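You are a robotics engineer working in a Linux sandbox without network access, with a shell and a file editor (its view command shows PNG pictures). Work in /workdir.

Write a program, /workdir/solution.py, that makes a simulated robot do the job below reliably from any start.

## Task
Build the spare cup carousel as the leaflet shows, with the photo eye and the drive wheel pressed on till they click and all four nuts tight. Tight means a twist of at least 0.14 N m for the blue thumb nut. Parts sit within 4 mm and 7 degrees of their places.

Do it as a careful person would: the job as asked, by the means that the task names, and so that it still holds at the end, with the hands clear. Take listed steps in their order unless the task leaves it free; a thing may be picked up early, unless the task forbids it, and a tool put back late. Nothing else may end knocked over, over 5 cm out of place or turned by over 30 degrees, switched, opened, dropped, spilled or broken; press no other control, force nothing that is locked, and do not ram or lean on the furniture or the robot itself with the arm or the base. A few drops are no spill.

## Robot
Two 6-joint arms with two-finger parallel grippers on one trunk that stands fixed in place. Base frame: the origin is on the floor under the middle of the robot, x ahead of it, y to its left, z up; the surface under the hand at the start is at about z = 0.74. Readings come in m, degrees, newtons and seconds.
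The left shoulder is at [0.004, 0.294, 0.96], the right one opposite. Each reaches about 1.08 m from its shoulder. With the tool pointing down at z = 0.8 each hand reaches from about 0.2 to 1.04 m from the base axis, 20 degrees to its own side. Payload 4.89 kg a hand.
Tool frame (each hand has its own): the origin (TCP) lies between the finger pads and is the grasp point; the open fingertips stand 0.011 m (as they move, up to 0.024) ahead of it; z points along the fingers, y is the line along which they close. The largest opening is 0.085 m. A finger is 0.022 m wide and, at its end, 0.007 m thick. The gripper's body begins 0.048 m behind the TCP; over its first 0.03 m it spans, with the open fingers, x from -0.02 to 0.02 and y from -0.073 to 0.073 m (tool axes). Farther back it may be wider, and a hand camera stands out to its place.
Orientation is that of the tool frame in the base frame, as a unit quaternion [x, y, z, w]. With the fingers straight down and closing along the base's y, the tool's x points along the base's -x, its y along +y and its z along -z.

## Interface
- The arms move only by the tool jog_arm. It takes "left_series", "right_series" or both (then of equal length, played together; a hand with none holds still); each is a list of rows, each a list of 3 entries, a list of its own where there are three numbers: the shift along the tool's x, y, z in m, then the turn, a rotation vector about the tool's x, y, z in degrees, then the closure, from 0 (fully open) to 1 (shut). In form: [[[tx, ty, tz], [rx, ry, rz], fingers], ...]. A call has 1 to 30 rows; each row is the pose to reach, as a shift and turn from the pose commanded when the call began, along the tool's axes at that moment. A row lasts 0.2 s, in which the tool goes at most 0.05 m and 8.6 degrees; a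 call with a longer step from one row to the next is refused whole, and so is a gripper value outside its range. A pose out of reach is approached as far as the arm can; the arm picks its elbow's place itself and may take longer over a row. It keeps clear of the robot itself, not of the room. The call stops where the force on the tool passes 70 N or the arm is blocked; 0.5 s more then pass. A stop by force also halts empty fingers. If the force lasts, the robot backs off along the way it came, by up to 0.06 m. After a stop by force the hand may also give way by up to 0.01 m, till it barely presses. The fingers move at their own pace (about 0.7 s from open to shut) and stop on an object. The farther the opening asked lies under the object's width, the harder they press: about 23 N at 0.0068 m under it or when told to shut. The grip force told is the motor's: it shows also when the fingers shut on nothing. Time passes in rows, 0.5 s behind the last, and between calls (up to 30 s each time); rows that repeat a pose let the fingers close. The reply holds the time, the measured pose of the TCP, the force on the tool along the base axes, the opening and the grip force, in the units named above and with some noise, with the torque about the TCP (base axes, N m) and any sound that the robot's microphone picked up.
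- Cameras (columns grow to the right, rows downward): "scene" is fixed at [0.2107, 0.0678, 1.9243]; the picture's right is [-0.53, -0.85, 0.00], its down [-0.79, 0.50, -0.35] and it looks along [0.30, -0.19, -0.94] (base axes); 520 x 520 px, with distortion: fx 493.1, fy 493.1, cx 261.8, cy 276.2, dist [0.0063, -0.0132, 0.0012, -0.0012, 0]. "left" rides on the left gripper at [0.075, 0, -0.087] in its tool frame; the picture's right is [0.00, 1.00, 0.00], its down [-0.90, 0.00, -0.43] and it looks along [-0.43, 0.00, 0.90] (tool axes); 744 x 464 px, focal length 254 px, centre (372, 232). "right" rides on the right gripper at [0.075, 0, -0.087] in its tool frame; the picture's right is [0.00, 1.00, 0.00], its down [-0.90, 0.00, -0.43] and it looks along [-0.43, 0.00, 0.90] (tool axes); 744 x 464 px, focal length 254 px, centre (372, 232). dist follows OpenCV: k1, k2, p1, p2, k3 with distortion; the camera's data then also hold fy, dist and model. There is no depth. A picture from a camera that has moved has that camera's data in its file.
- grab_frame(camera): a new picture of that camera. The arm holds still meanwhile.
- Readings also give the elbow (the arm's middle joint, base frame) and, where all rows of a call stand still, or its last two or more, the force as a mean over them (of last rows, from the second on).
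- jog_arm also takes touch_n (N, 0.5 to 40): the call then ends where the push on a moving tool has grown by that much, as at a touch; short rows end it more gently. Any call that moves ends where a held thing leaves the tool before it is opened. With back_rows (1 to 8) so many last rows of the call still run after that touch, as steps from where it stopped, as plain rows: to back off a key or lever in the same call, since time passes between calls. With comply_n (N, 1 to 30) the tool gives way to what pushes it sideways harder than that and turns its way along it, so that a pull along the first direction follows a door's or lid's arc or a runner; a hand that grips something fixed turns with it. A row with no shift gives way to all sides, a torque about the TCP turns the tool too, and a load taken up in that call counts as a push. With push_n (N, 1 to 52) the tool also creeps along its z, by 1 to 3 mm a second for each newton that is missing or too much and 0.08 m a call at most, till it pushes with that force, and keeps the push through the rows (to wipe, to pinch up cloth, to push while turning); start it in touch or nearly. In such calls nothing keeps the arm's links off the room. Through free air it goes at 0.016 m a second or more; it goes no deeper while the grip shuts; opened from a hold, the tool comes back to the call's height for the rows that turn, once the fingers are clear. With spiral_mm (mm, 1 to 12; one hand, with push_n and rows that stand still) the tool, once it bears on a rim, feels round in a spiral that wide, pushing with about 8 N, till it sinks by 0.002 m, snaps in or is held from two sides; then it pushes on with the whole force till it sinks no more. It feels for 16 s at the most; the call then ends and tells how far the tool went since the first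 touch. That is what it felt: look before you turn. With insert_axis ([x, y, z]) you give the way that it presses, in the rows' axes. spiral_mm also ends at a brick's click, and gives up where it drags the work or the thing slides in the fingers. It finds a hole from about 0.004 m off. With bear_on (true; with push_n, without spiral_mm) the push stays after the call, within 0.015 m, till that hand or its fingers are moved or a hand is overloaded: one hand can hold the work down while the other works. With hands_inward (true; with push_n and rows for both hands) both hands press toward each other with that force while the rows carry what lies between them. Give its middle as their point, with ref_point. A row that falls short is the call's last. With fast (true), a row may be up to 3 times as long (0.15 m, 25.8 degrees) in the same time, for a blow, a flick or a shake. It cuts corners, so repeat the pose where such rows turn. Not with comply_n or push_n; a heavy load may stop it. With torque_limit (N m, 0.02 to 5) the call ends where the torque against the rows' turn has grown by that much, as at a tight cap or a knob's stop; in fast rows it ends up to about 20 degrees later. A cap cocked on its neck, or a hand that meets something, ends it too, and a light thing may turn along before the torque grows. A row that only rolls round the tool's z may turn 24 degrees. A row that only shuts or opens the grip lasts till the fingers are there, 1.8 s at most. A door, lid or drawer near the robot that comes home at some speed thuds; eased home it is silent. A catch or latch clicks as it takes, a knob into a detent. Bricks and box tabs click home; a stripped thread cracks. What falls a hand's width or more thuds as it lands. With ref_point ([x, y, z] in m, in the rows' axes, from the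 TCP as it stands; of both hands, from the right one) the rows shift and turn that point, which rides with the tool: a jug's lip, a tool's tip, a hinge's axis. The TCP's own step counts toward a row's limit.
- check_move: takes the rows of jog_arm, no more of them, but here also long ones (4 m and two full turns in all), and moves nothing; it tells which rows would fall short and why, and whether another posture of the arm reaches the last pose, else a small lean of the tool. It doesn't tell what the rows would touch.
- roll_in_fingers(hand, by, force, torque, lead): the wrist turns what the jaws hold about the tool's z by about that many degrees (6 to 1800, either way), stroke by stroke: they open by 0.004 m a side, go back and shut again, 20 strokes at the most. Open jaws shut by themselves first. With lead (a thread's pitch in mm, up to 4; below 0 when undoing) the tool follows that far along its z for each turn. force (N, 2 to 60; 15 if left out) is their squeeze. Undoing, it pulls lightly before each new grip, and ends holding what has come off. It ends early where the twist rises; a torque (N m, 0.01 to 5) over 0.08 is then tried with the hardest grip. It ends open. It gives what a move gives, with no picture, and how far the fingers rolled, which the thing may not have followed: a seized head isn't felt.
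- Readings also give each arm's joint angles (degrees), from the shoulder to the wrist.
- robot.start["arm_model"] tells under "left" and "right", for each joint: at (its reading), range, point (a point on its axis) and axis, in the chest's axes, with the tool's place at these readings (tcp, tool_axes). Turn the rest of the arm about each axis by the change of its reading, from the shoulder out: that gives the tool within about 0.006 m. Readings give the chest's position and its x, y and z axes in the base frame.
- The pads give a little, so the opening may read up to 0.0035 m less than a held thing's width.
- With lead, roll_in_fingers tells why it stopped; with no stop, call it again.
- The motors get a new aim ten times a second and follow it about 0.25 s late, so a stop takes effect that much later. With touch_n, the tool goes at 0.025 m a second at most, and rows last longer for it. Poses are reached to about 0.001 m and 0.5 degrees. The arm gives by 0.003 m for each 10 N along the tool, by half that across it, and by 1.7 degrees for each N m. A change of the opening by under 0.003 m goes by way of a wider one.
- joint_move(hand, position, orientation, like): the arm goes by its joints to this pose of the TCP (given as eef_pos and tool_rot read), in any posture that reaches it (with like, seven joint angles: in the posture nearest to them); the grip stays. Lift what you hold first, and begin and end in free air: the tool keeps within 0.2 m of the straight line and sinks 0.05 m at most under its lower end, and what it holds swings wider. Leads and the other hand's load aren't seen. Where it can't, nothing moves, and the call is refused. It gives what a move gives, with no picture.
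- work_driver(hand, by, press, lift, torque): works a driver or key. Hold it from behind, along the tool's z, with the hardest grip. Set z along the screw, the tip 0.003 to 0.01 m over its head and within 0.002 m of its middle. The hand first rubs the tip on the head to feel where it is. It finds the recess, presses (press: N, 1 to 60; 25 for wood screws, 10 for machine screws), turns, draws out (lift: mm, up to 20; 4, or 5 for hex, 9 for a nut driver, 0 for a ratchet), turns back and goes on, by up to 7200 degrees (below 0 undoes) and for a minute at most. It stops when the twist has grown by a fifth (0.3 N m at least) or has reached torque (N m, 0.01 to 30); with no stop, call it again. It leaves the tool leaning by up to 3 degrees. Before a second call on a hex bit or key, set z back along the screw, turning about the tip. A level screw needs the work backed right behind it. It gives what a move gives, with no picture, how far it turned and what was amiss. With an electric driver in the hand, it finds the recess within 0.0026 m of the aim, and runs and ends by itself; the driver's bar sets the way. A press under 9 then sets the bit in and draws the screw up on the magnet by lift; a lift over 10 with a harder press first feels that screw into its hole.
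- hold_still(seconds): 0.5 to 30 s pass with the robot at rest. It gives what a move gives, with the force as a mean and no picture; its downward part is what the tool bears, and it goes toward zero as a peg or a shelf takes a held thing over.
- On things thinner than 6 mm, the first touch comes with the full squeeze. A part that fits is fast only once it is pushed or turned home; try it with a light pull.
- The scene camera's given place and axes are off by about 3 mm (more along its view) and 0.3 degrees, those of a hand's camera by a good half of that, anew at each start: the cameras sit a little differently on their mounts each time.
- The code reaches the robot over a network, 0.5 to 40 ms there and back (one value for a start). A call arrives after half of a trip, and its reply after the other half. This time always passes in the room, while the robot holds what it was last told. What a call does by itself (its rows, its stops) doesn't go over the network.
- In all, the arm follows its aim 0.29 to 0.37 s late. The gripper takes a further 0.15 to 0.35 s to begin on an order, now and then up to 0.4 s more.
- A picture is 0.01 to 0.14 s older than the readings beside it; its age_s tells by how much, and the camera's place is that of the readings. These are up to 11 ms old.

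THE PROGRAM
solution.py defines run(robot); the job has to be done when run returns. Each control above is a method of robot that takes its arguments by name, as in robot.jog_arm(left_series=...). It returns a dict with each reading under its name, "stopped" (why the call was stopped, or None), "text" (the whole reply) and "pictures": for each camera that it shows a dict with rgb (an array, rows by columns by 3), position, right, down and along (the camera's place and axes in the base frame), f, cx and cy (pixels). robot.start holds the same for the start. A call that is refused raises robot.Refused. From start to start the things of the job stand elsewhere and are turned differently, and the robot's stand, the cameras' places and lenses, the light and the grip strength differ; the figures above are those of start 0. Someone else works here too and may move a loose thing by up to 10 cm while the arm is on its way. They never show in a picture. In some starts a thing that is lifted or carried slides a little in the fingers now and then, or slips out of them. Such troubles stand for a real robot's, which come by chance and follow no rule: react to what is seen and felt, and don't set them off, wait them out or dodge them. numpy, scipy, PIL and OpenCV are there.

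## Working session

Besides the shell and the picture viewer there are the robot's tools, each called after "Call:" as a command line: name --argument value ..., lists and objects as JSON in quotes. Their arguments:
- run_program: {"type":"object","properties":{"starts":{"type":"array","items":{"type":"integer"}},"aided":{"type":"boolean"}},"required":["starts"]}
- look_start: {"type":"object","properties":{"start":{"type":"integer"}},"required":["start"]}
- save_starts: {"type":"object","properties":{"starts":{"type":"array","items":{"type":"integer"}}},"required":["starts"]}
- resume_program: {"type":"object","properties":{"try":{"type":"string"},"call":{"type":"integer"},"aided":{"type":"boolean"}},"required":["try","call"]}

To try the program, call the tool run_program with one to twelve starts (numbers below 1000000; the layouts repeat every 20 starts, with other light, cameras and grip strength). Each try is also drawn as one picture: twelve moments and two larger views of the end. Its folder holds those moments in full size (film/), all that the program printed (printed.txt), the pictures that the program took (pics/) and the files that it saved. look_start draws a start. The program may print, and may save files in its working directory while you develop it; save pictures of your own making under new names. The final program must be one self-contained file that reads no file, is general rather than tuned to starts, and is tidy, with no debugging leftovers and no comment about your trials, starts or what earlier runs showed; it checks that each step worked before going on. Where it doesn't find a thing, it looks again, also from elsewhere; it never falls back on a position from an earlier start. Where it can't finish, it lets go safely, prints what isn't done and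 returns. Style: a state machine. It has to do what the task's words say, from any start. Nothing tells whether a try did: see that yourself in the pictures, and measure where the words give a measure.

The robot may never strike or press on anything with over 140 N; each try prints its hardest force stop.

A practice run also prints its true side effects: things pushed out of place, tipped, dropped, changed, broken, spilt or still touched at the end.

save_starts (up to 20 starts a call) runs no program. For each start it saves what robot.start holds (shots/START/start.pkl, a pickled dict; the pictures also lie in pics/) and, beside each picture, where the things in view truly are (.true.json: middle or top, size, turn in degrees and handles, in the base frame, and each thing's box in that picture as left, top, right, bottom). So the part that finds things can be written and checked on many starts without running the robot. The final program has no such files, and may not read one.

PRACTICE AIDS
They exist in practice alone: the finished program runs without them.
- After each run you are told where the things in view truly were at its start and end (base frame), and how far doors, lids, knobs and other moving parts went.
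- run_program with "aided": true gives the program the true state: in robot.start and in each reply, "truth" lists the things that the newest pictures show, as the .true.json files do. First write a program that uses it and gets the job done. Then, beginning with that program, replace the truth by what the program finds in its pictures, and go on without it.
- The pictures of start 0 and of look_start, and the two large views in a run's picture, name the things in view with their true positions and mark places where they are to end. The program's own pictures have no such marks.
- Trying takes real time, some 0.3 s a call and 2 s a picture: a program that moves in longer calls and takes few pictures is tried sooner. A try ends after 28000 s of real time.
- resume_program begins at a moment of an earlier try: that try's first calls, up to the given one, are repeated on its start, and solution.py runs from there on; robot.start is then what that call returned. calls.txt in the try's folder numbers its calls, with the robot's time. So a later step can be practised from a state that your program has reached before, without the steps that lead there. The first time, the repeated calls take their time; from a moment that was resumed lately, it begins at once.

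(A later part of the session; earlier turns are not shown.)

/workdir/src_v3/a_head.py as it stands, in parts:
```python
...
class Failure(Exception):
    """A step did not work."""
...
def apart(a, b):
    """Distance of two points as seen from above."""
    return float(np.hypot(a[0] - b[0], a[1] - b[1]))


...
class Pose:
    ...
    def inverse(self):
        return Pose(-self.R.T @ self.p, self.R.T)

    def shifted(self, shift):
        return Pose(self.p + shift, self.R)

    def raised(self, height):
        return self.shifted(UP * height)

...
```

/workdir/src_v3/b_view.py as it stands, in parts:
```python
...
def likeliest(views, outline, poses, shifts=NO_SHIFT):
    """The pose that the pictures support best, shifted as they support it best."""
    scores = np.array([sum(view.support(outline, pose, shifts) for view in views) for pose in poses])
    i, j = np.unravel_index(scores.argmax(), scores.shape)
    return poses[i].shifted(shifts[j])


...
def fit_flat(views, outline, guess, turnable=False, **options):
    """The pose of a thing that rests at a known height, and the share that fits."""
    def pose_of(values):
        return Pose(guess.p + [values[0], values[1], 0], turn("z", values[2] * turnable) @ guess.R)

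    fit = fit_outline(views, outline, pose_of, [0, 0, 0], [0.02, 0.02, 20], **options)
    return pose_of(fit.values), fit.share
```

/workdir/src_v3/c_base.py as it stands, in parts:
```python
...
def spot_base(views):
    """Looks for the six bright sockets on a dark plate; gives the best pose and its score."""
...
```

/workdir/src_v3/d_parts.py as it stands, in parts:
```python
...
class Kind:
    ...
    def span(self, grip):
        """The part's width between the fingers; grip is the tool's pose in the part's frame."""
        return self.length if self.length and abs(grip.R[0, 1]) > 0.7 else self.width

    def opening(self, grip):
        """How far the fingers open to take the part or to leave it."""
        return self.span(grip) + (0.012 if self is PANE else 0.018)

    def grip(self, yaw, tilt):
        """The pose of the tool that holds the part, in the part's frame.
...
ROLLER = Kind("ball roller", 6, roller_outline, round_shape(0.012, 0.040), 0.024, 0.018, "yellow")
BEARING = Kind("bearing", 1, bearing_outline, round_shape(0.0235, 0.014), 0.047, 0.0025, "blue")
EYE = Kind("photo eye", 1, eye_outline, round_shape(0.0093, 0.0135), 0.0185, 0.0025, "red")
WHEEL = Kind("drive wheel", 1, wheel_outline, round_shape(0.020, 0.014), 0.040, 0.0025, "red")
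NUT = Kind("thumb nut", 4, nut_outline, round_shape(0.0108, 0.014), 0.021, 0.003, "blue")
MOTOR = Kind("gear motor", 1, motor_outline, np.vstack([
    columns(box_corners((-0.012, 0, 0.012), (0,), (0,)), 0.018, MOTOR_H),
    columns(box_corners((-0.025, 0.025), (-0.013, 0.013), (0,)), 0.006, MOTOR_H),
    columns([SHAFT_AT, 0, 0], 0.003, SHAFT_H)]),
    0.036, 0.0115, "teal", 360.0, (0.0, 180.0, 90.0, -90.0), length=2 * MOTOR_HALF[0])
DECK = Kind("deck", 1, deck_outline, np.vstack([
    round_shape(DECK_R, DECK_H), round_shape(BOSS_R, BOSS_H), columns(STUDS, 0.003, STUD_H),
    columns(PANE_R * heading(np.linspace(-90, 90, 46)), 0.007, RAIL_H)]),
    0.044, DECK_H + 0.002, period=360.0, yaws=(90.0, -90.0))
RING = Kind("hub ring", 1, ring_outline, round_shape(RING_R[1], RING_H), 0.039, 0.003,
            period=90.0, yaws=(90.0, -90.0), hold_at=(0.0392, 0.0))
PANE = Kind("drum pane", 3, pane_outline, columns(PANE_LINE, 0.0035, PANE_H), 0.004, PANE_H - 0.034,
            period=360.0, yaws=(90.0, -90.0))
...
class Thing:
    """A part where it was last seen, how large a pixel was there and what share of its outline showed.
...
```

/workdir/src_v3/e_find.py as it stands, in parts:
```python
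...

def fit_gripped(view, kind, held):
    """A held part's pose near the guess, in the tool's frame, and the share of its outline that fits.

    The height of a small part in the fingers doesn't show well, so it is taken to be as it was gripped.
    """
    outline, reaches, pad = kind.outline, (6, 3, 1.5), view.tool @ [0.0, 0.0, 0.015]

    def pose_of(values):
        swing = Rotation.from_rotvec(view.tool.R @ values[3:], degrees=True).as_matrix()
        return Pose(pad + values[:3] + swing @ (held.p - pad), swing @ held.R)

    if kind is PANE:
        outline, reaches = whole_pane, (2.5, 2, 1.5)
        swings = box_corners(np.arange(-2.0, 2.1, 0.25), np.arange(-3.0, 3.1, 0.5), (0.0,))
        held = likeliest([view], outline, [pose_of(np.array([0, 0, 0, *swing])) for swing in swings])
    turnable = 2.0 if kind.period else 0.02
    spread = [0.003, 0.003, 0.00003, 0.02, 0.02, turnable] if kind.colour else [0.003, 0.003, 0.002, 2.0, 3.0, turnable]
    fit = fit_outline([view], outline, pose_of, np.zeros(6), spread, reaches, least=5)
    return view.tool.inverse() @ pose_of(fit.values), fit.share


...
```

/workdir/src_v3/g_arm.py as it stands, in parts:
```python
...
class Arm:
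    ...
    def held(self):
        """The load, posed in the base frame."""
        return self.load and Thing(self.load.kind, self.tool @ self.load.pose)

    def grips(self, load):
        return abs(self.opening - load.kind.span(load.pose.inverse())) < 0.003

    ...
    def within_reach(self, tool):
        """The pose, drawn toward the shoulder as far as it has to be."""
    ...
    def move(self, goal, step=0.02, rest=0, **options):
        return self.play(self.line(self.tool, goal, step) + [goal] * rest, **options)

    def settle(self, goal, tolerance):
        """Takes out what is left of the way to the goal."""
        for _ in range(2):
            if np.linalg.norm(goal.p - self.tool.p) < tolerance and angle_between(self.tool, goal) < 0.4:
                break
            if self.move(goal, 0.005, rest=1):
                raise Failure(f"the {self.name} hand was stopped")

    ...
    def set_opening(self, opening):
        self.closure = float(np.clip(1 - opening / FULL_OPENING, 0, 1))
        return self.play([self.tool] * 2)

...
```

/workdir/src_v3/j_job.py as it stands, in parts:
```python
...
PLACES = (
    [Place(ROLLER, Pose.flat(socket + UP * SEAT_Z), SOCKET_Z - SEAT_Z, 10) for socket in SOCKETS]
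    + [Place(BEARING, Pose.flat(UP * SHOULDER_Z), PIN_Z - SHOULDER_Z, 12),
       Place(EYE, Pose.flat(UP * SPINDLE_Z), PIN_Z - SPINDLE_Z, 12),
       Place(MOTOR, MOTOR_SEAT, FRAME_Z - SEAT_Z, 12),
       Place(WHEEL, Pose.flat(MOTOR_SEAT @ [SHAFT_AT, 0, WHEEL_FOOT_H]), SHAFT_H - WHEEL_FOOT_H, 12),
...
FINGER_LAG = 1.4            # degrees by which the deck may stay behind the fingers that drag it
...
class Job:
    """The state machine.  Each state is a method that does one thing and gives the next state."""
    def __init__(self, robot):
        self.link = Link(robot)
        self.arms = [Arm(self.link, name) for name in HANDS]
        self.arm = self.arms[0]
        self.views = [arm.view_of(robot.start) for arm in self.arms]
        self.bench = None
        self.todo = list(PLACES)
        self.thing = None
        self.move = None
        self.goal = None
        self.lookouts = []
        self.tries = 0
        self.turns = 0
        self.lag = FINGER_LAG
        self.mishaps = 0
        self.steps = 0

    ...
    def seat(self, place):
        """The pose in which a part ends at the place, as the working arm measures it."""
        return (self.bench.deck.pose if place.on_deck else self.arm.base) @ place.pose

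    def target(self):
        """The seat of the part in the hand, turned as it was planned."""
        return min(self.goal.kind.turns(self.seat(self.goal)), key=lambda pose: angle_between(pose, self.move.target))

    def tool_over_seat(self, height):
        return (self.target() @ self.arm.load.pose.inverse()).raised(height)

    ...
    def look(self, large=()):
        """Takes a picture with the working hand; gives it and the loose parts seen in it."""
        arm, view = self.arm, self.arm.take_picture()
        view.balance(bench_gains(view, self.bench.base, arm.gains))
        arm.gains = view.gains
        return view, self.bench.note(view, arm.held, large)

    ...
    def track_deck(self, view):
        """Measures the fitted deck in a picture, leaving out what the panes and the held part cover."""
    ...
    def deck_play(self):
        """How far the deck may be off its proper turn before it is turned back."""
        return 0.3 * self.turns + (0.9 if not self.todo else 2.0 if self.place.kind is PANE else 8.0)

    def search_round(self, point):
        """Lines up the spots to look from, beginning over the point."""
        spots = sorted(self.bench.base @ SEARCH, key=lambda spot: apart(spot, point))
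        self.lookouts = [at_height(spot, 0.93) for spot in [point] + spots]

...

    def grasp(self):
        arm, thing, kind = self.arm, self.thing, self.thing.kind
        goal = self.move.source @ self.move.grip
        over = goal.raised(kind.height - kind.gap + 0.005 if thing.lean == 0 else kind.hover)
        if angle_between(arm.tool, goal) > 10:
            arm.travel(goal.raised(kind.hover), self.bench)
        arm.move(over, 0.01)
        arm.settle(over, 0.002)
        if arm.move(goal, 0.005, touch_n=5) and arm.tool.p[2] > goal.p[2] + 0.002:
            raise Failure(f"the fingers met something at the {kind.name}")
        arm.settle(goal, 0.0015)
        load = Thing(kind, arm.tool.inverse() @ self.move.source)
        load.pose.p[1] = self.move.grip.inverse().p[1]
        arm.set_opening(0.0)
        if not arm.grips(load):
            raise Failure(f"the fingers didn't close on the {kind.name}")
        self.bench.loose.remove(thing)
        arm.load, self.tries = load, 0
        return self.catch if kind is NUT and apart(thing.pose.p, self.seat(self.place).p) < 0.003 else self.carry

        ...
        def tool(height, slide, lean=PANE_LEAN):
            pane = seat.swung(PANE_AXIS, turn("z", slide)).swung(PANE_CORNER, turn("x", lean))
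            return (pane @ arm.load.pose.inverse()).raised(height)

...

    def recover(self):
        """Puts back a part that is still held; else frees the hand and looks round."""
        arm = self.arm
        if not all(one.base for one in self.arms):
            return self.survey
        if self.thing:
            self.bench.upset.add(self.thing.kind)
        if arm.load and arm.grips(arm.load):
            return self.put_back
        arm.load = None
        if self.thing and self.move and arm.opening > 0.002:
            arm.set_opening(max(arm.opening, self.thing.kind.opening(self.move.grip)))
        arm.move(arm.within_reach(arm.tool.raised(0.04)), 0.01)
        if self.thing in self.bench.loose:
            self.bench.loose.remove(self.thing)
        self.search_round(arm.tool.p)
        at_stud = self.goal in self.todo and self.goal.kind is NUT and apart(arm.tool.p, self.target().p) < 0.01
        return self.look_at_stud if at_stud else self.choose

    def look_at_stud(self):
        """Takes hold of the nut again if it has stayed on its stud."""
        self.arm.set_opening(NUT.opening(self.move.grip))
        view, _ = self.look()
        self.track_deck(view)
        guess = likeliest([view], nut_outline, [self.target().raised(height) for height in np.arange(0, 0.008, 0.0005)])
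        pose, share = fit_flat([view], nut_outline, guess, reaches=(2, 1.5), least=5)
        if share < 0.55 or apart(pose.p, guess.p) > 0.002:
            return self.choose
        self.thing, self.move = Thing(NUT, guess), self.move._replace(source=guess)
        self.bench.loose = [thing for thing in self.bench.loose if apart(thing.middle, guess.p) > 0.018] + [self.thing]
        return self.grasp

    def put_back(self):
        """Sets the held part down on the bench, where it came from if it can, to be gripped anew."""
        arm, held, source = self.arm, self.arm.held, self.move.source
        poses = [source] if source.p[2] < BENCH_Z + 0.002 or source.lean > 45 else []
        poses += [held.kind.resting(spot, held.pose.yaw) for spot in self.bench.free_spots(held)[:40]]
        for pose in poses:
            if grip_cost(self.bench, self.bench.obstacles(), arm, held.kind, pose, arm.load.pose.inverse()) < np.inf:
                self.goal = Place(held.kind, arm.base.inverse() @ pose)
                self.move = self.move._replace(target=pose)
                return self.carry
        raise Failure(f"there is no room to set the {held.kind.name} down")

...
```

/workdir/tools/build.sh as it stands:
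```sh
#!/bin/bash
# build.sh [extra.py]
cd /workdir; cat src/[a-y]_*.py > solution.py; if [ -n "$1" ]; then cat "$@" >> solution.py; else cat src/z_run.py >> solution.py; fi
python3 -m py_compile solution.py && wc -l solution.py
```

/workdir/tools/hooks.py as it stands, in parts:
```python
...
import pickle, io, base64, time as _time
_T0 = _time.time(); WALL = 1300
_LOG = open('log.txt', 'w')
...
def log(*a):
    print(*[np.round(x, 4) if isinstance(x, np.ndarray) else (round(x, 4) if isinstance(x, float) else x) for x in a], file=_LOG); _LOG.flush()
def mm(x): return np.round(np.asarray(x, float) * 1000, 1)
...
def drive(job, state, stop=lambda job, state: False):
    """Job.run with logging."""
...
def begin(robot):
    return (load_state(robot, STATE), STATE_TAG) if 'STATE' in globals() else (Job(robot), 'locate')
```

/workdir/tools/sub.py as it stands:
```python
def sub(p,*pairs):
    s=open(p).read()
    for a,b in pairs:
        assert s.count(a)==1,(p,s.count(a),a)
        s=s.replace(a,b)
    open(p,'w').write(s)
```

View /workdir/view/a.png

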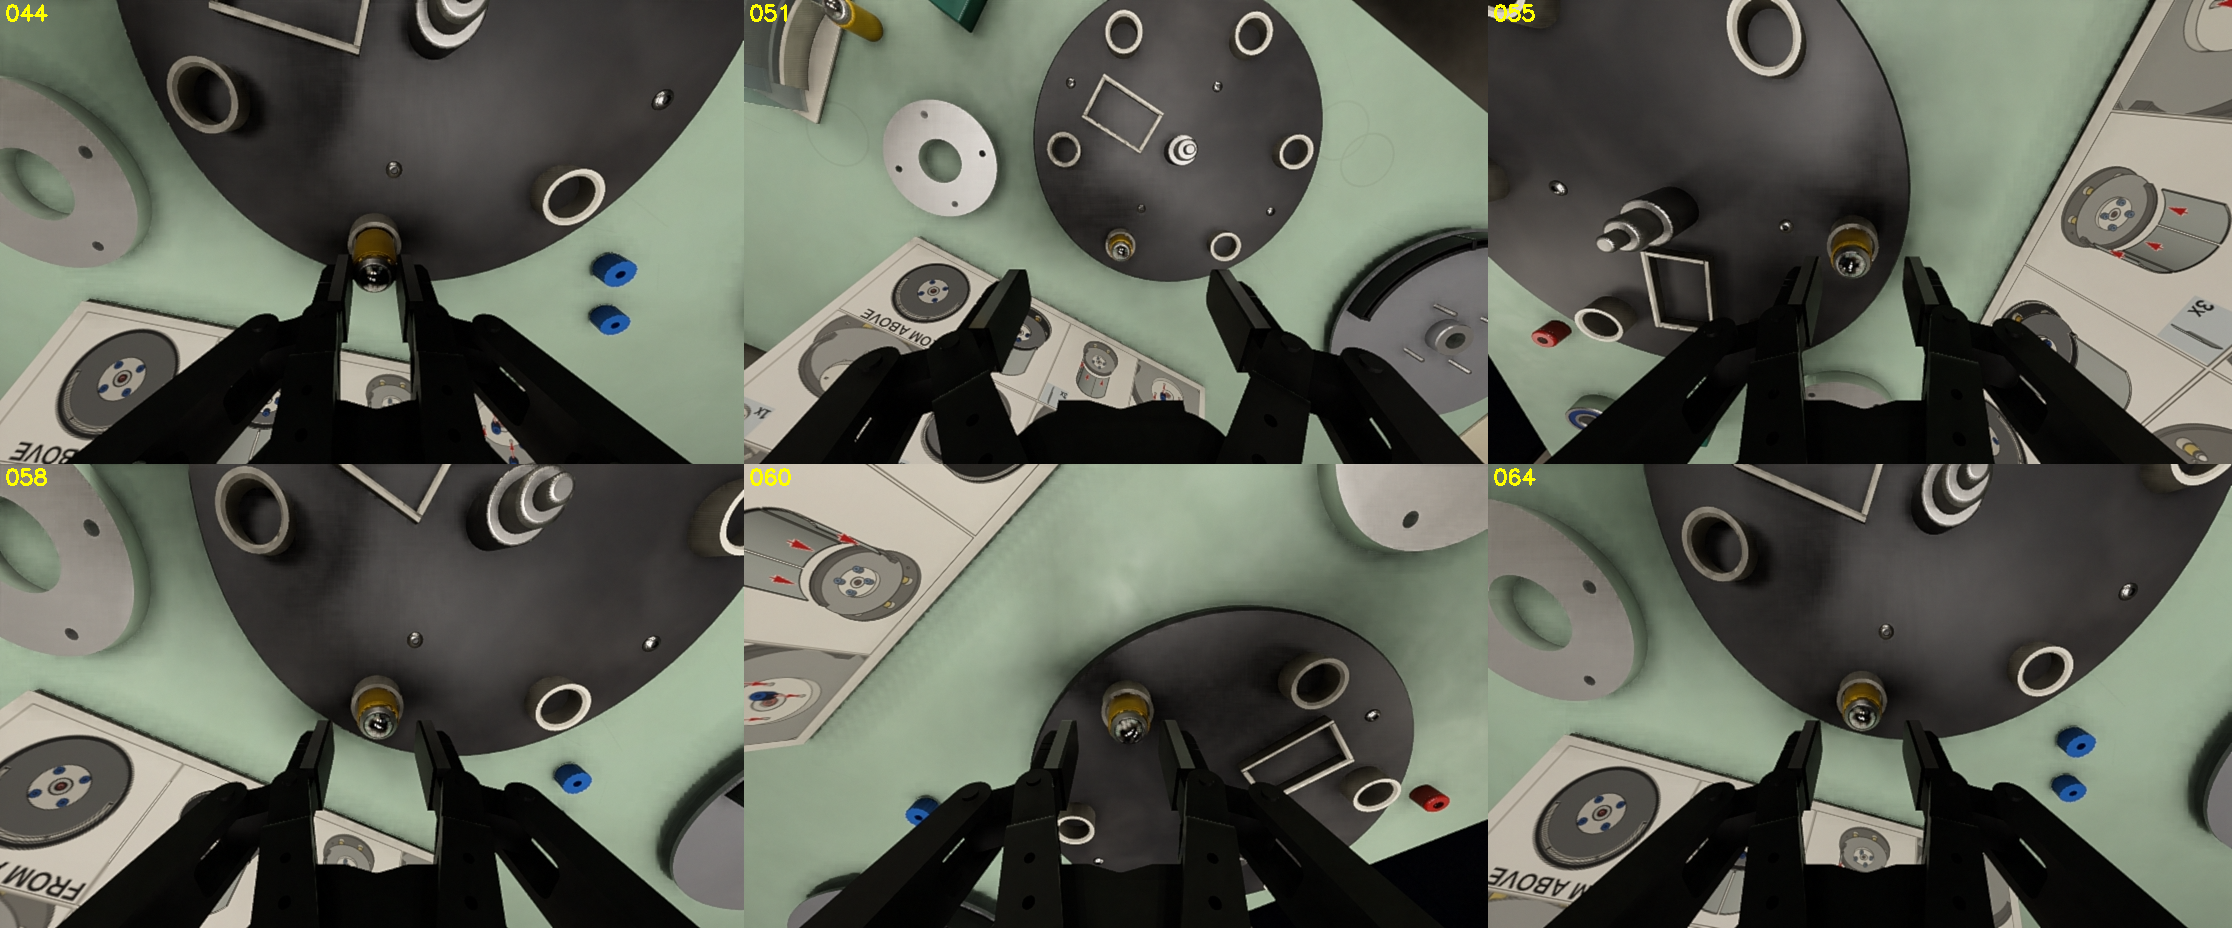

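```bash
cd /workdir; python3 - <<'E'
exec(open('/workdir/tools/sub.py').read())
s=open('src/j_job.py').read()
a=s.index('    def recover(self):'); b=s.index('    def put_back(self):')
s=s[:a]+'''    def recover(self):
        """Puts back a part that is still held; else frees the hand and looks round."""
        arm = self.arm
        if not all(one.base for one in self.arms):
            return self.survey
        if self.thing:
            self.bench.upset.add(self.thing.kind)
        if arm.load and arm.grips(arm.load):
            return self.put_back
        at_seat = (self.move and self.goal in self.todo and (arm.load or self.goal.kind is NUT)
                   and apart(arm.tool @ self.move.grip.inverse().p, self.target().p) < 0.02)
        arm.load = None
        if self.thing and self.move and (at_seat or arm.opening > 0.002):
            arm.set_opening(max(arm.opening, self.thing.kind.opening(self.move.grip)))
        arm.move(arm.within_reach(arm.tool.raised(0.04)), 0.01)
        if self.thing in self.bench.loose:
            self.bench.loose.remove(self.thing)
        self.search_round(arm.tool.p)
        return self.look_at_seat if at_seat else self.choose

    def look_at_seat(self):
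        """Goes on with a part that has dropped into its place, or with a nut that has stayed on its stud."""
        bench, kind, view = self.bench, self.goal.kind, self.look()[0]
        if bench.deck:
            self.track_deck(view)
        pose = fit_seated(view, kind, self.target())
        if not pose:
            return self.choose
        bench.loose = [thing for thing in bench.loose if thing.kind is not kind or apart(thing.middle, pose.p) > 0.03]
        self.thing, self.tries = Thing(kind, pose if kind is NUT else self.target()), 0
        if kind is not NUT and self.goal is self.place:
            bench.fitted.append(self.thing)
            return self.press
        bench.loose.append(self.thing)
        self.move = self.move._replace(source=pose)
        return self.grasp if kind is NUT else self.choose

'''+s[b:]
open('src/j_job.py','w').write(s)
sub('src/j_job.py',
("        return 0.3 * self.turns + (0.9 if not self.todo","        return 0.2 * self.turns + (0.6 if not self.todo"),
("        goal = self.move.source @ self.move.grip\n        over =","        goal = (self.move.source @ self.move.grip).raised(self.allowance * thing.askew)\n        over ="),
('''goal.p[2] + 0.002:
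            raise Failure(f"the fingers met''','''goal.p[2] + 0.002:
            self.allowance += 0.004
            raise Failure(f"the fingers met'''),
('''        if not arm.grips(load):
            raise Failure(f"the fingers didn't''','''        if not arm.grips(load):
            self.allowance += 0.006 if arm.opening > kind.span(self.move.grip) else -0.003
            raise Failure(f"the fingers didn't'''),
("        arm.load, self.tries = load, 0\n","        arm.load, self.tries, self.allowance = load, 0, 0.0\n"),
("    def grasp(self):\n",'    def grasp(self):\n        """Takes hold of the part.  One whose pose is only roughly known is tried higher or lower after a miss."""\n'),
("        self.lag = FINGER_LAG\n","        self.allowance = 0.0\n        self.lag = FINGER_LAG\n"),
)
sub('src/e_find.py',('def fit_gripped(view, kind, held):','''def fit_seated(view, kind, seat):
    """The pose of a part that shows on its seat or a little above it, or None."""
    guess = likeliest([view], kind.outline, [seat.raised(height) for height in np.arange(0.0, 0.008, 0.0005)])
    pose, share = fit_flat([view], kind.outline, guess, kind.period > 0, reaches=(3, 2, 1.5), least=5)
    return guess if share > 0.5 and apart(pose.p, guess.p) < 0.003 else None


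def fit_gripped(view, kind, held):'''))
E
grep -h -A3 "^-- check" runs/02[0346]*/log.txt | grep -v "#\|^deck" | paste - - - 2>/dev/null | head -0
python3 - <<'E'
import glob,re,collections,numpy as np
D=collections.defaultdict(list)
for f in sorted(glob.glob('/workdir/runs/02[0-46]*/log.txt')):
    k=None
    for l in open(f):
        m=re.match(r'-- (\w+) (.*?) \d+',l)
        if m: k=m.group(2) if m.group(1)=='check' else None
        if k and l.startswith('seen'): D[k].append(float(l.split()[-1]))
for k,v in D.items(): print(k,len(v),np.percentile(v,[0,10,50,100]).round(2))
E
python3 tools/pp.py runs/027_start179 440 700 | tail -32
```

```text
ball roller 122 [0.42 0.56 0.61 0.7 ]
bearing 24 [0.81 0.9  1.   1.  ]
photo eye 21 [0.8  0.85 0.95 1.  ]
gear motor 18 [0.39 0.6  0.74 0.87]
drive wheel 10 [0.75 0.76 0.94 0.99]
deck 7 [0.47 0.58 0.69 0.83]
hub ring 7 [0.74 0.82 0.89 0.93]
thumb nut 20 [0.47 0.57 0.87 0.99]
drum pane 23 [0.2  0.27 0.65 0.84]
441_left.json None [809.   62.5 998. ] yaw -148 tilt 1
447_left.json None [804.7 283.7 970.8] yaw -29 tilt 0
455_left.json None [808.4 281.3 998.6] yaw -30 tilt 1
459_right.json None [ 841.1 -230.3  950. ] yaw 0 tilt 12
465_right.json None [805.   58.2 974.2] yaw 29 tilt 12
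482_right.json None [654.1 166.9 877.7] yaw 2 tilt 0
486_left.json None [810.5  62.9 999.5] yaw 31 tilt 1
491_left.json None [872.2 174.6 972.1] yaw -269 tilt 0
499_left.json None [872.1 172.  998.3] yaw 89 tilt 1
504_right.json None [ 839.6 -264.9  951.4] yaw 0 tilt 12
512_right.json None [ 837.7 -227.1  999.6] yaw 14 tilt 10
515_right.json None [ 841.7 -264.6  951.3] yaw 0 tilt 12
521_right.json None [806.8  59.7 972.9] yaw 29 tilt 12
525_right.json None [804.7  60.5 971.7] yaw 29 tilt 11
533_right.json None [804.2  60.4 999.8] yaw 30 tilt 11
542_right.json None [654.3 169.6 875.9] yaw 1 tilt 0
552_right.json None [654.9 168.1 875.6] yaw 2 tilt 0
```

```bash
cd /workdir; python3 - <<'E'
exec(open('/workdir/tools/sub.py').read())
sub('src/j_job.py',
("(at_seat or arm.opening > 0.002)","arm.opening > 0.002"),
('''        bench, kind, view = self.bench, self.goal.kind, self.look()[0]
''','''        bench, kind = self.bench, self.goal.kind
        self.arm.set_opening(kind.opening(self.move.grip))
        view, _ = self.look()
'''))
sub('src/e_find.py',("guess if share > 0.5 and apart","guess if share > 0.4 and apart"))
E
cat > /tmp/e7.py <<'E'
_fs=fit_seated
def fit_seated(view,kind,seat):
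    r=_fs(view,kind,seat); log('seated?',r and mm(r.p-seat.p)); return r
def run(robot):
    job,state=begin(robot); done={}; _aim=Job.aim
    A=robot.start['left_eef_pos'][1]*0==0 and abs(spot_base(job.views)[0].p[0]-0.595)<0.02
    job.todo=[PLACES[i] for i in ((2,3,6,7,8,9) if A else (0,2,4,6,10,11,18))]
    kinds=(ROLLER,BEARING,EYE,MOTOR,WHEEL) if A else (DECK,RING,PANE)
    def aim(self):
        k=self.goal.kind; arm=self.arm; r=_aim(self)
        if k not in kinds or done.get(k,0)>=1+(k is ROLLER): return r
        done[k]=done.get(k,0)+1
        arm.settle(self.tool_over_seat(self.goal.entry+0.004).shifted(np.array([0.003*(done[k]-1),0,0])),0.0008)
        load=arm.load; log('DROP',k.name,mm(arm.held.pose.p))
        arm.load=None; arm.set_opening(arm.opening+0.008); arm.move(arm.tool.raised(0.03),0.01); arm.load=load; arm.set_opening(0.0)
        log('REGRIPPED'); return r
    Job.aim=aim
    drive(job,state,lambda j,s:s=='choose' and not j.todo)
E
sed -i 's/WALL = 1300/WALL = 800/' tools/hooks.py; tools/dbuild.sh /tmp/e7.py
```

```text
2441 solution.py
```

Call:
run_program --starts '[7,17]'

```text
start 7: the program ran to its end; ended at 476 s after 253 calls; force stops 0; side effects: none; picture: runs/028_start7/film.png
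truly, at the start (base frame, m): yellow ball roller middle [0.438, -0.123, 0.76], turned -127.0 degrees; yellow ball roller middle [0.591, -0.468, 0.76], turned -122.0 degrees; yellow ball roller middle [0.442, -0.258, 0.76], turned 102.0 degrees; yellow ball roller middle [0.445, -0.392, 0.76], turned 169.0 degrees; yellow ball roller middle [0.8, -0.418, 0.76], turned 19.0 degrees; yellow ball roller middle [0.489, -0.535, 0.76], turned -68.0 degrees; ball bearing middle [0.532, -0.356, 0.747], turned 101.0 degrees; green gear motor middle [0.514, -0.272, 0.757], turned -83.0 degrees; carousel deck middle [0.621, 0.351, 0.758], turned -80.0 degrees; hub ring middle [0.697, -0.256, 0.746], turned 78.0 degrees; curved drum pane middle [0.695, -0.382, 0.825], turned 0.0 degrees; curved drum pane middle [0.695, -0.418, 0.825], turned 0.0 degrees; curved drum pane middle [0.695, -0.454, 0.825], turned 0.0 degrees; red photo eye middle [0.427, -0.065, 0.747], turned -5.0 degrees; orange drive wheel middle [0.474, -0.187, 0.747], turned 59.0 degrees; blue thumb nut middle [0.531, -0.202, 0.747], turned -98.0 degrees
truly, at the end (base frame, m): yellow ball roller middle [0.537, 0.074, 0.772], turned -119.0 degrees; yellow ball roller middle [0.591, -0.468, 0.76], turned -122.0 degrees; yellow ball roller middle [0.48, -0.026, 0.772], turned 135.0 degrees; yellow ball roller middle [0.445, -0.392, 0.76], turned 169.0 degrees; yellow ball roller middle [0.8, -0.418, 0.76], turned 19.0 degrees; ball bearing middle [0.595, -0.026, 0.785], turned 161.0 degrees; green gear motor middle [0.596, -0.091, 0.769], turned -90.0 degrees; carousel deck middle [0.621, 0.351, 0.758], turned -80.0 degrees; hub ring middle [0.697, -0.256, 0.746], turned 78.0 degrees; curved drum pane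 middle [0.695, -0.382, 0.825], turned 0.0 degrees; curved drum pane middle [0.695, -0.418, 0.825], turned 0.0 degrees; curved drum pane middle [0.695, -0.454, 0.825], turned 0.0 degrees; red photo eye middle [0.595, -0.026, 0.801], turned -60.0 degrees; orange drive wheel middle [0.596, -0.078, 0.783], turned 128.0 degrees; blue thumb nut middle [0.531, -0.202, 0.747], turned -98.0 degrees; blue thumb nut middle [0.437, -0.464, 0.747], turned 127.0 degrees
Mishap: the ball roller slipped out of the fingers
Mishap: the ball roller slipped out of the fingers
Mishap: the bearing slipped out of the fingers
Mishap: the bearing doesn't sit in its place
Mishap: the photo eye slipped out of the fingers
Mishap: the gear motor slipped out of the fingers
Mishap: the gear motor slipped out of the fingers
Mishap: the drive wheel slipped out of the fingers

start 17: the program ran to its end; ended at 462 s after 227 calls; force stops 0; side effects: none; picture: runs/028_start17/film.png
truly, at the start (base frame, m): yellow ball roller middle [0.429, -0.326, 0.76], turned -91.0 degrees; yellow ball roller middle [0.589, -0.556, 0.76], turned 180.0 degrees; yellow ball roller middle [0.427, -0.461, 0.76], turned 12.0 degrees; yellow ball roller middle [0.363, -0.132, 0.76], turned -148.0 degrees; yellow ball roller middle [0.43, -0.536, 0.76], turned -173.0 degrees; yellow ball roller middle [0.521, -0.424, 0.76], turned 122.0 degrees; ball bearing middle [0.697, -0.132, 0.747], turned -134.0 degrees; green gear motor middle [0.409, -0.223, 0.757], turned -91.0 degrees; carousel deck middle [0.598, 0.307, 0.758], turned -99.0 degrees; hub ring middle [0.561, -0.266, 0.746], turned -179.0 degrees; curved drum pane middle [0.645, -0.382, 0.825], turned 0.0 degrees; curved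 drum pane middle [0.645, -0.418, 0.825], turned 0.0 degrees; curved drum pane middle [0.645, -0.454, 0.825], turned 0.0 degrees; red photo eye middle [0.489, -0.353, 0.747], turned 4.0 degrees; orange drive wheel middle [0.421, -0.146, 0.747], turned -63.0 degrees; blue thumb nut middle [0.728, -0.519, 0.747], turned 84.0 degrees
truly, at the end (base frame, m): yellow ball roller middle [0.66, -0.026, 0.772], turned -61.0 degrees; yellow ball roller middle [0.589, -0.556, 0.76], turned 180.0 degrees; yellow ball roller middle [0.219, 0.076, 0.058], turned -172.0 degrees; yellow ball roller middle [0.43, -0.536, 0.76], turned -173.0 degrees; yellow ball roller middle [0.488, -0.126, 0.772], turned -178.0 degrees; ball bearing middle [0.545, -0.026, 0.785], turned -71.0 degrees; green gear motor middle [0.409, -0.223, 0.757], turned -91.0 degrees; carousel deck middle [0.544, -0.026, 0.796], turned -90.0 degrees; hub ring middle [0.544, -0.026, 0.801], turned 90.0 degrees; curved drum pane middle [0.645, -0.382, 0.825], turned 0.0 degrees; curved drum pane middle [0.645, -0.418, 0.825], turned 0.0 degrees; curved drum pane middle [0.645, -0.454, 0.825], turned 0.0 degrees; red photo eye middle [0.489, -0.353, 0.747], turned 4.0 degrees; orange drive wheel middle [0.421, -0.146, 0.747], turned -63.0 degrees; blue thumb nut middle [0.728, -0.519, 0.747], turned 84.0 degrees; blue thumb nut middle [0.493, -0.48, 0.747], turned -92.0 degrees
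Mishap: the ball roller slipped out of the fingers
Mishap: the deck slipped out of the fingers
Mishap: the hub ring slipped out of the fingers
WALL
```

```bash
cd /workdir; sed -n '/DROP/,$p' runs/028_start7/log.txt | cut -c1-170 | grep -v "^  #" | grep -v "^held\|^-- approach\|^-- grasp\|^-- carry" | head -130
```

```text
DROP ball roller [537.5  73.5 770.2]
FAIL the ball roller slipped out of the fingers
-- recover ball roller 13
-- look_at_seat ball roller 13
seated? [0.  0.  7.5]
-- press ball roller 13
-- check ball roller 13
seen [0.6 0.6 0. ] 0.0 0.61
-- choose ball roller 14 wall 32663
plan right tilt 0 cost 0.53 from [ 443.6 -260.8  740. ] lean 0 FINAL
-- aim ball roller 14
DROP ball roller [482.9 -27.1 769.9]
FAIL the ball roller slipped out of the fingers
-- recover ball roller 14
-- look_at_seat ball roller 14
seated? [0.  0.  7.5]
-- press ball roller 14
-- check ball roller 14
seen [2.8 1.7 0. ] 0.0 0.83
-- press ball roller 14
-- check ball roller 14
seen [1.3 0.7 0. ] 0.0 0.77
-- choose bearing 15 wall 32754
plan right tilt 0 cost 0.72 from [ 533.7 -355.8  740. ] lean 0 FINAL
-- aim bearing 15
DROP bearing [595.2 -27.1 806.6]
FAIL the bearing slipped out of the fingers
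-- recover bearing 15
-- look_at_seat bearing 15
seated? [0. 0. 0.]
-- press bearing 15
-- check bearing 15
seen [ 0.  -0.2  0. ] 0.0 1.0
-- press bearing 15
-- check bearing 15
seen [ 0.  -0.3  0. ] 0.0 1.0
FAIL the bearing doesn't sit in its place
-- recover bearing 15
-- choose bearing 15 wall 32860
-- search bearing 15
missing [] []
-- choose bearing 15 wall 32870
-- inspect bearing 15
lies [595.4 -27.4 783.9] 0.0 ASKEW 0 0.0 True
-- choose bearing 15 wall 32896
plan right tilt 0 cost 0.65 from [595.4 -27.4 776.9] lean 0 STOPOVER [528.  176.4 740.1]
-- set_down bearing 15
-- release bearing 15
above -1.0
-- choose bearing 15 wall 32935
-- inspect bearing 15
lies [528.4 177.5 747. ] 0.0  0 0.88 True
-- choose bearing 15 wall 32966
plan left tilt 0 cost 0.74 from [528.4 177.5 740. ] lean 0 FINAL
-- aim bearing 15
touch [ 0.4 -0.3 14.5] [ 0.2 -0.1  0.3]
-- insert bearing 15
-- release bearing 15
above 0.8
-- check bearing 15
seen [-0.  -0.4  0. ] 0.0 1.0
-- choose photo eye 16 wall 33016
plan left tilt 0 cost 1.37 from [427.1 -67.3 740. ] lean 0 FINAL
-- aim photo eye 16
DROP photo eye [594.8 -26.2 805.8]
FAIL the photo eye slipped out of the fingers
-- recover photo eye 16
-- look_at_seat photo eye 16
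seated? [0. 0. 3.]
-- press photo eye 16
-- check photo eye 16
seen [-0.1 -0.5  0. ] 0.0 0.8
-- choose gear motor 17 wall 33077
plan left tilt 0 cost 0.82 from [ 514.9 -273.8  740. ] lean 0 FINAL
FAIL the gear motor slipped out of the fingers
-- recover gear motor 17
-- choose gear motor 17 wall 33108
-- search gear motor 17
missing [] []
-- choose gear motor 17 wall 33130
-- inspect gear motor 17
lies [ 525.3 -274.7  757. ] 0.0  0 0.64 True
-- choose gear motor 17 wall 33157
plan right tilt 0 cost 1.08 from [ 525.3 -274.7  740. ] lean 0 FINAL
-- aim gear motor 17
DROP gear motor [595.1 -93.2 763.9]
FAIL the gear motor slipped out of the fingers
-- recover gear motor 17
-- look_at_seat gear motor 17
seated? [0.  0.  1.5]
-- press gear motor 17
-- check gear motor 17
seen [0.3 0.6 0. ] 0.2 0.92
-- choose drive wheel 18 wall 33232
plan right tilt 0 cost 0.78 from [ 474.  -188.6  740. ] lean 0 FINAL
-- aim drive wheel 18
DROP drive wheel [595.3 -79.8 789.9]
FAIL the drive wheel slipped out of the fingers
-- recover drive wheel 18
-- look_at_seat drive wheel 18
seated? [0.  0.  2.5]
-- press drive wheel 18
-- check drive wheel 18
seen [0.4 0.2 0. ] 0.0 0.98
-- choose  19 wall 33295
```

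```bash
cd /workdir; grep -n -B14 -A12 "FAIL the ball roller" runs/028_start17/log.txt | cut -c1-220; sed -n '/DROP/,$p' runs/028_start17/log.txt | cut -c1-170 | grep -v "^  #" | head -60; ls runs/028_start17/
```

```text
51-     thumb nut [406.5 152.4 740. ] 0 1.4 1.0
52-missing [] []
53--- choose ball roller 12 wall 32596
54-plan right tilt 0 cost 0.54 from [ 361.3 -131.8  740. ] lean 0 FINAL
55--- approach ball roller 12
56-  #24 61s jog_ r n2  p[552.  -76.3 898.5] F[-0.5  0.   0.1] T[ 0.01  0.02 -0.03] w42.5 g0 
57-  #25 66s jog_ r n20  p[ 361.7 -132.3  825.5] F[0.1 1.3 0.9] T[-0.02  0.01 -0.01] w42.5 g0 
58-  #26 PIC right
59--- grasp ball roller 12
60-  #27 67s jog_ r n2  p[ 364.9 -131.4  808.6] F[-0.3  0.  -0.4] T[-0.01 -0.02 -0.01] w42.5 g0 
61-  #28 68s jog_ r n6 {'touch_n': 5} p[ 364.  -131.   781.8] F[-0.3  0.8  0.4] T[ 0.02 -0.01  0.  ] w42.5 g0 
62-  #29 70s jog_ r n2  p[ 363.9 -131.   781.8] F[-0.7 -0.4  0.1] T[-0.01 -0.01 -0.01] w23.9 g34 
63--- carry ball roller 12
64-  #30 74s jog_ r n27  p[464.6 -95.5 819.5] F[0.7 0.3 0. ] T[0.01 0.03 0.01] w0.0 g28 heard: thud | stopped in row 13 (right hand): the held thing left the tool; the commanded pose is now the measured one
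65:FAIL the ball roller slipped out of the fingers
66--- recover ball roller 12
67-  #31 76s jog_ r n5  p[463.9 -96.1 860.4] F[0.2 0.4 0.3] T[-0.01  0.01  0.01] w0.0 g27 
68--- choose ball roller 12 wall 32621
69--- search ball roller 12
70-  #32 78s jog_ r n2  p[463.9 -96.  860.5] F[ 0.8  0.  -0.1] T[0.02 0.01 0.02] w85.1 g0 
71-  #33 80s jog_ r n8  p[463.3 -95.9 929.3] F[ 0.   1.1 -0.3] T[0.01 0.01 0.02] w85.1 g0 
72-  #34 PIC right
73-missing ['ball roller'] []
74--- choose ball roller 12 wall 32629
75--- search ball roller 12
76-  #35 82s jog_ r n2  p[463.3 -95.9 929.3] F[0.  0.  0.5] T[-0.01 -0.04  0.  ] w85.1 g0 
77-  #36 84s jog_ r n7  p[ 446.5 -166.7  929.7] F[0.4 0.4 0.4] T[ 0.   -0.01  0.  ] w85.1 g0 
DROP deck [546.3 -26.3 812. ]
FAIL the deck slipped out of the fingers
-- recover deck 16
-- look_at_seat deck 16
seated? [0. 0. 0.]
-- press deck 16
-- check deck 16
deck [-1.7  0.1  0. ] yaw 0.3 0.81
seen [-0. -0.  0.] -0.0 0.82
-- choose hub ring 17 wall 33255
-- search hub ring 17
missing ['ball roller'] []
-- choose hub ring 17 wall 33263
-- search hub ring 17
missing [] [('ball roller', array([ 576.6, -554.8,  752. ]), 90.0)]
-- choose hub ring 17 wall 33270
plan right tilt 0 cost 0.76 from [ 563.4 -265.7  740. ] lean 0 FINAL
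-- approach hub ring 17
-- grasp hub ring 17
-- carry hub ring 17
-- aim hub ring 17
held [-1.7 -0.4 -0.2] [ 0.1 -0.1 -0.4] 0.99
deck [0.2 0.7 0. ] yaw 0.4 0.63
DROP hub ring [544.8 -24.5 818.1]
FAIL the hub ring slipped out of the fingers
-- recover hub ring 17
-- look_at_seat hub ring 17
deck [ 0.4 -0.9  0. ] yaw 0.4 0.85
seated? [0. 0. 1.]
-- press hub ring 17
-- check hub ring 17
deck [-0.   0.4  0. ] yaw 0.3 0.85
seen [ 0.5 -0.2  0. ] -0.4 0.88
-- choose drum pane 18 wall 33384
calls.txt
film
film.png
log.txt
pics
printed.txt
solution.py
state_023_choose.bin
state_030_recover.bin
state_031_choose.bin
state_034_choose.bin
state_037_choose.bin
state_040_choose.bin
state_047_choose.bin
state_051_choose.bin
state_055_choose.bin
state_059_choose.bin
state_063_choose.bin
state_066_choose.bin
state_070_choose.bin
state_073_choose.bin
state_076_choose.bin
state_080_choose.bin
state_083_choose.bin
state_086_choose.bin
state_090_choose.bin
state_094_choose.bin
state_098_choose.bin
state_101_choose.bin
state_104_choose.bin
state_122_choose.bin
state_139_choose.bin
state_154_choose.bin
state_171_choose.bin
state_185_recover.bin
state_196_choose.bin
state_199_choose.bin
state_202_choose.bin
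state_211_aim.bin
state_216_recover.bin
state_227_choose.bin
v004.pkl
v006.pkl
v008.pkl
v010.pkl
v014.pkl
v017.pkl
v019.pkl
v021.pkl
v023.pkl
v026.pkl
v034.pkl
v037.pkl
v040.pkl
v043.pkl
v045.pkl
v047.pkl
v051.pkl
v055.pkl
v059.pkl
v063.pkl
v066.pkl
v070.pkl
v073.pkl
v076.pkl
v080.pkl
v083.pkl
v086.pkl
v090.pkl
v094.pkl
v098.pkl
v101.pkl
v104.pkl
v108.pkl
v115.pkl
v122.pkl
v126.pkl
v133.pkl
v139.pkl
v142.pkl
v148.pkl
v154.pkl
v157.pkl
v164.pkl
v171.pkl
v174.pkl
v180.pkl
v188.pkl
v196.pkl
v199.pkl
v202.pkl
v205.pkl
v212.pkl
v219.pkl
v227.pkl
```

```bash
cd /workdir; python3 - <<'E'
exec(open('/workdir/tools/sub.py').read())
sub('src/j_job.py',("            bench.fitted.append(self.thing)\n            return self.press\n","            bench.fitted.append(self.thing)\n            return self.check if kind is BEARING else self.press\n"))
E
tools/build.sh; awk 'length>120' solution.py; grep -c "log(\|pickle\|open(" solution.py; cp solution.py /tmp/final_v3.py; rm -rf src_v4; cp -r src src_v4; sed -n '/    def recover/,/    def put_back/p' solution.py
```

```text
2323 solution.py
0
    def recover(self):
        """Puts back a part that is still held; else frees the hand and looks round."""
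        arm = self.arm
        if not all(one.base for one in self.arms):
            return self.survey
        if self.thing:
            self.bench.upset.add(self.thing.kind)
        if arm.load and arm.grips(arm.load):
            return self.put_back
        at_seat = (self.move and self.goal in self.todo and (arm.load or self.goal.kind is NUT)
                   and apart(arm.tool @ self.move.grip.inverse().p, self.target().p) < 0.02)
        arm.load = None
        if self.thing and self.move and arm.opening > 0.002:
            arm.set_opening(max(arm.opening, self.thing.kind.opening(self.move.grip)))
        arm.move(arm.within_reach(arm.tool.raised(0.04)), 0.01)
        if self.thing in self.bench.loose:
            self.bench.loose.remove(self.thing)
        self.search_round(arm.tool.p)
        return self.look_at_seat if at_seat else self.choose

    def look_at_seat(self):
        """Goes on with a part that has dropped into its place, or with a nut that has stayed on its stud."""
        bench, kind = self.bench, self.goal.kind
        self.arm.set_opening(kind.opening(self.move.grip))
        view, _ = self.look()
        if bench.deck:
            self.track_deck(view)
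        pose = fit_seated(view, kind, self.target())
        if not pose:
            return self.choose
        bench.loose = [thing for thing in bench.loose if thing.kind is not kind or apart(thing.middle, pose.p) > 0.03]
        self.thing, self.tries = Thing(kind, pose if kind is NUT else self.target()), 0
        if kind is not NUT and self.goal is self.place:
            bench.fitted.append(self.thing)
            return self.check if kind is BEARING else self.press
        bench.loose.append(self.thing)
        self.move = self.move._replace(source=pose)
        return self.grasp if kind is NUT else self.choose

    def put_back(self):
```

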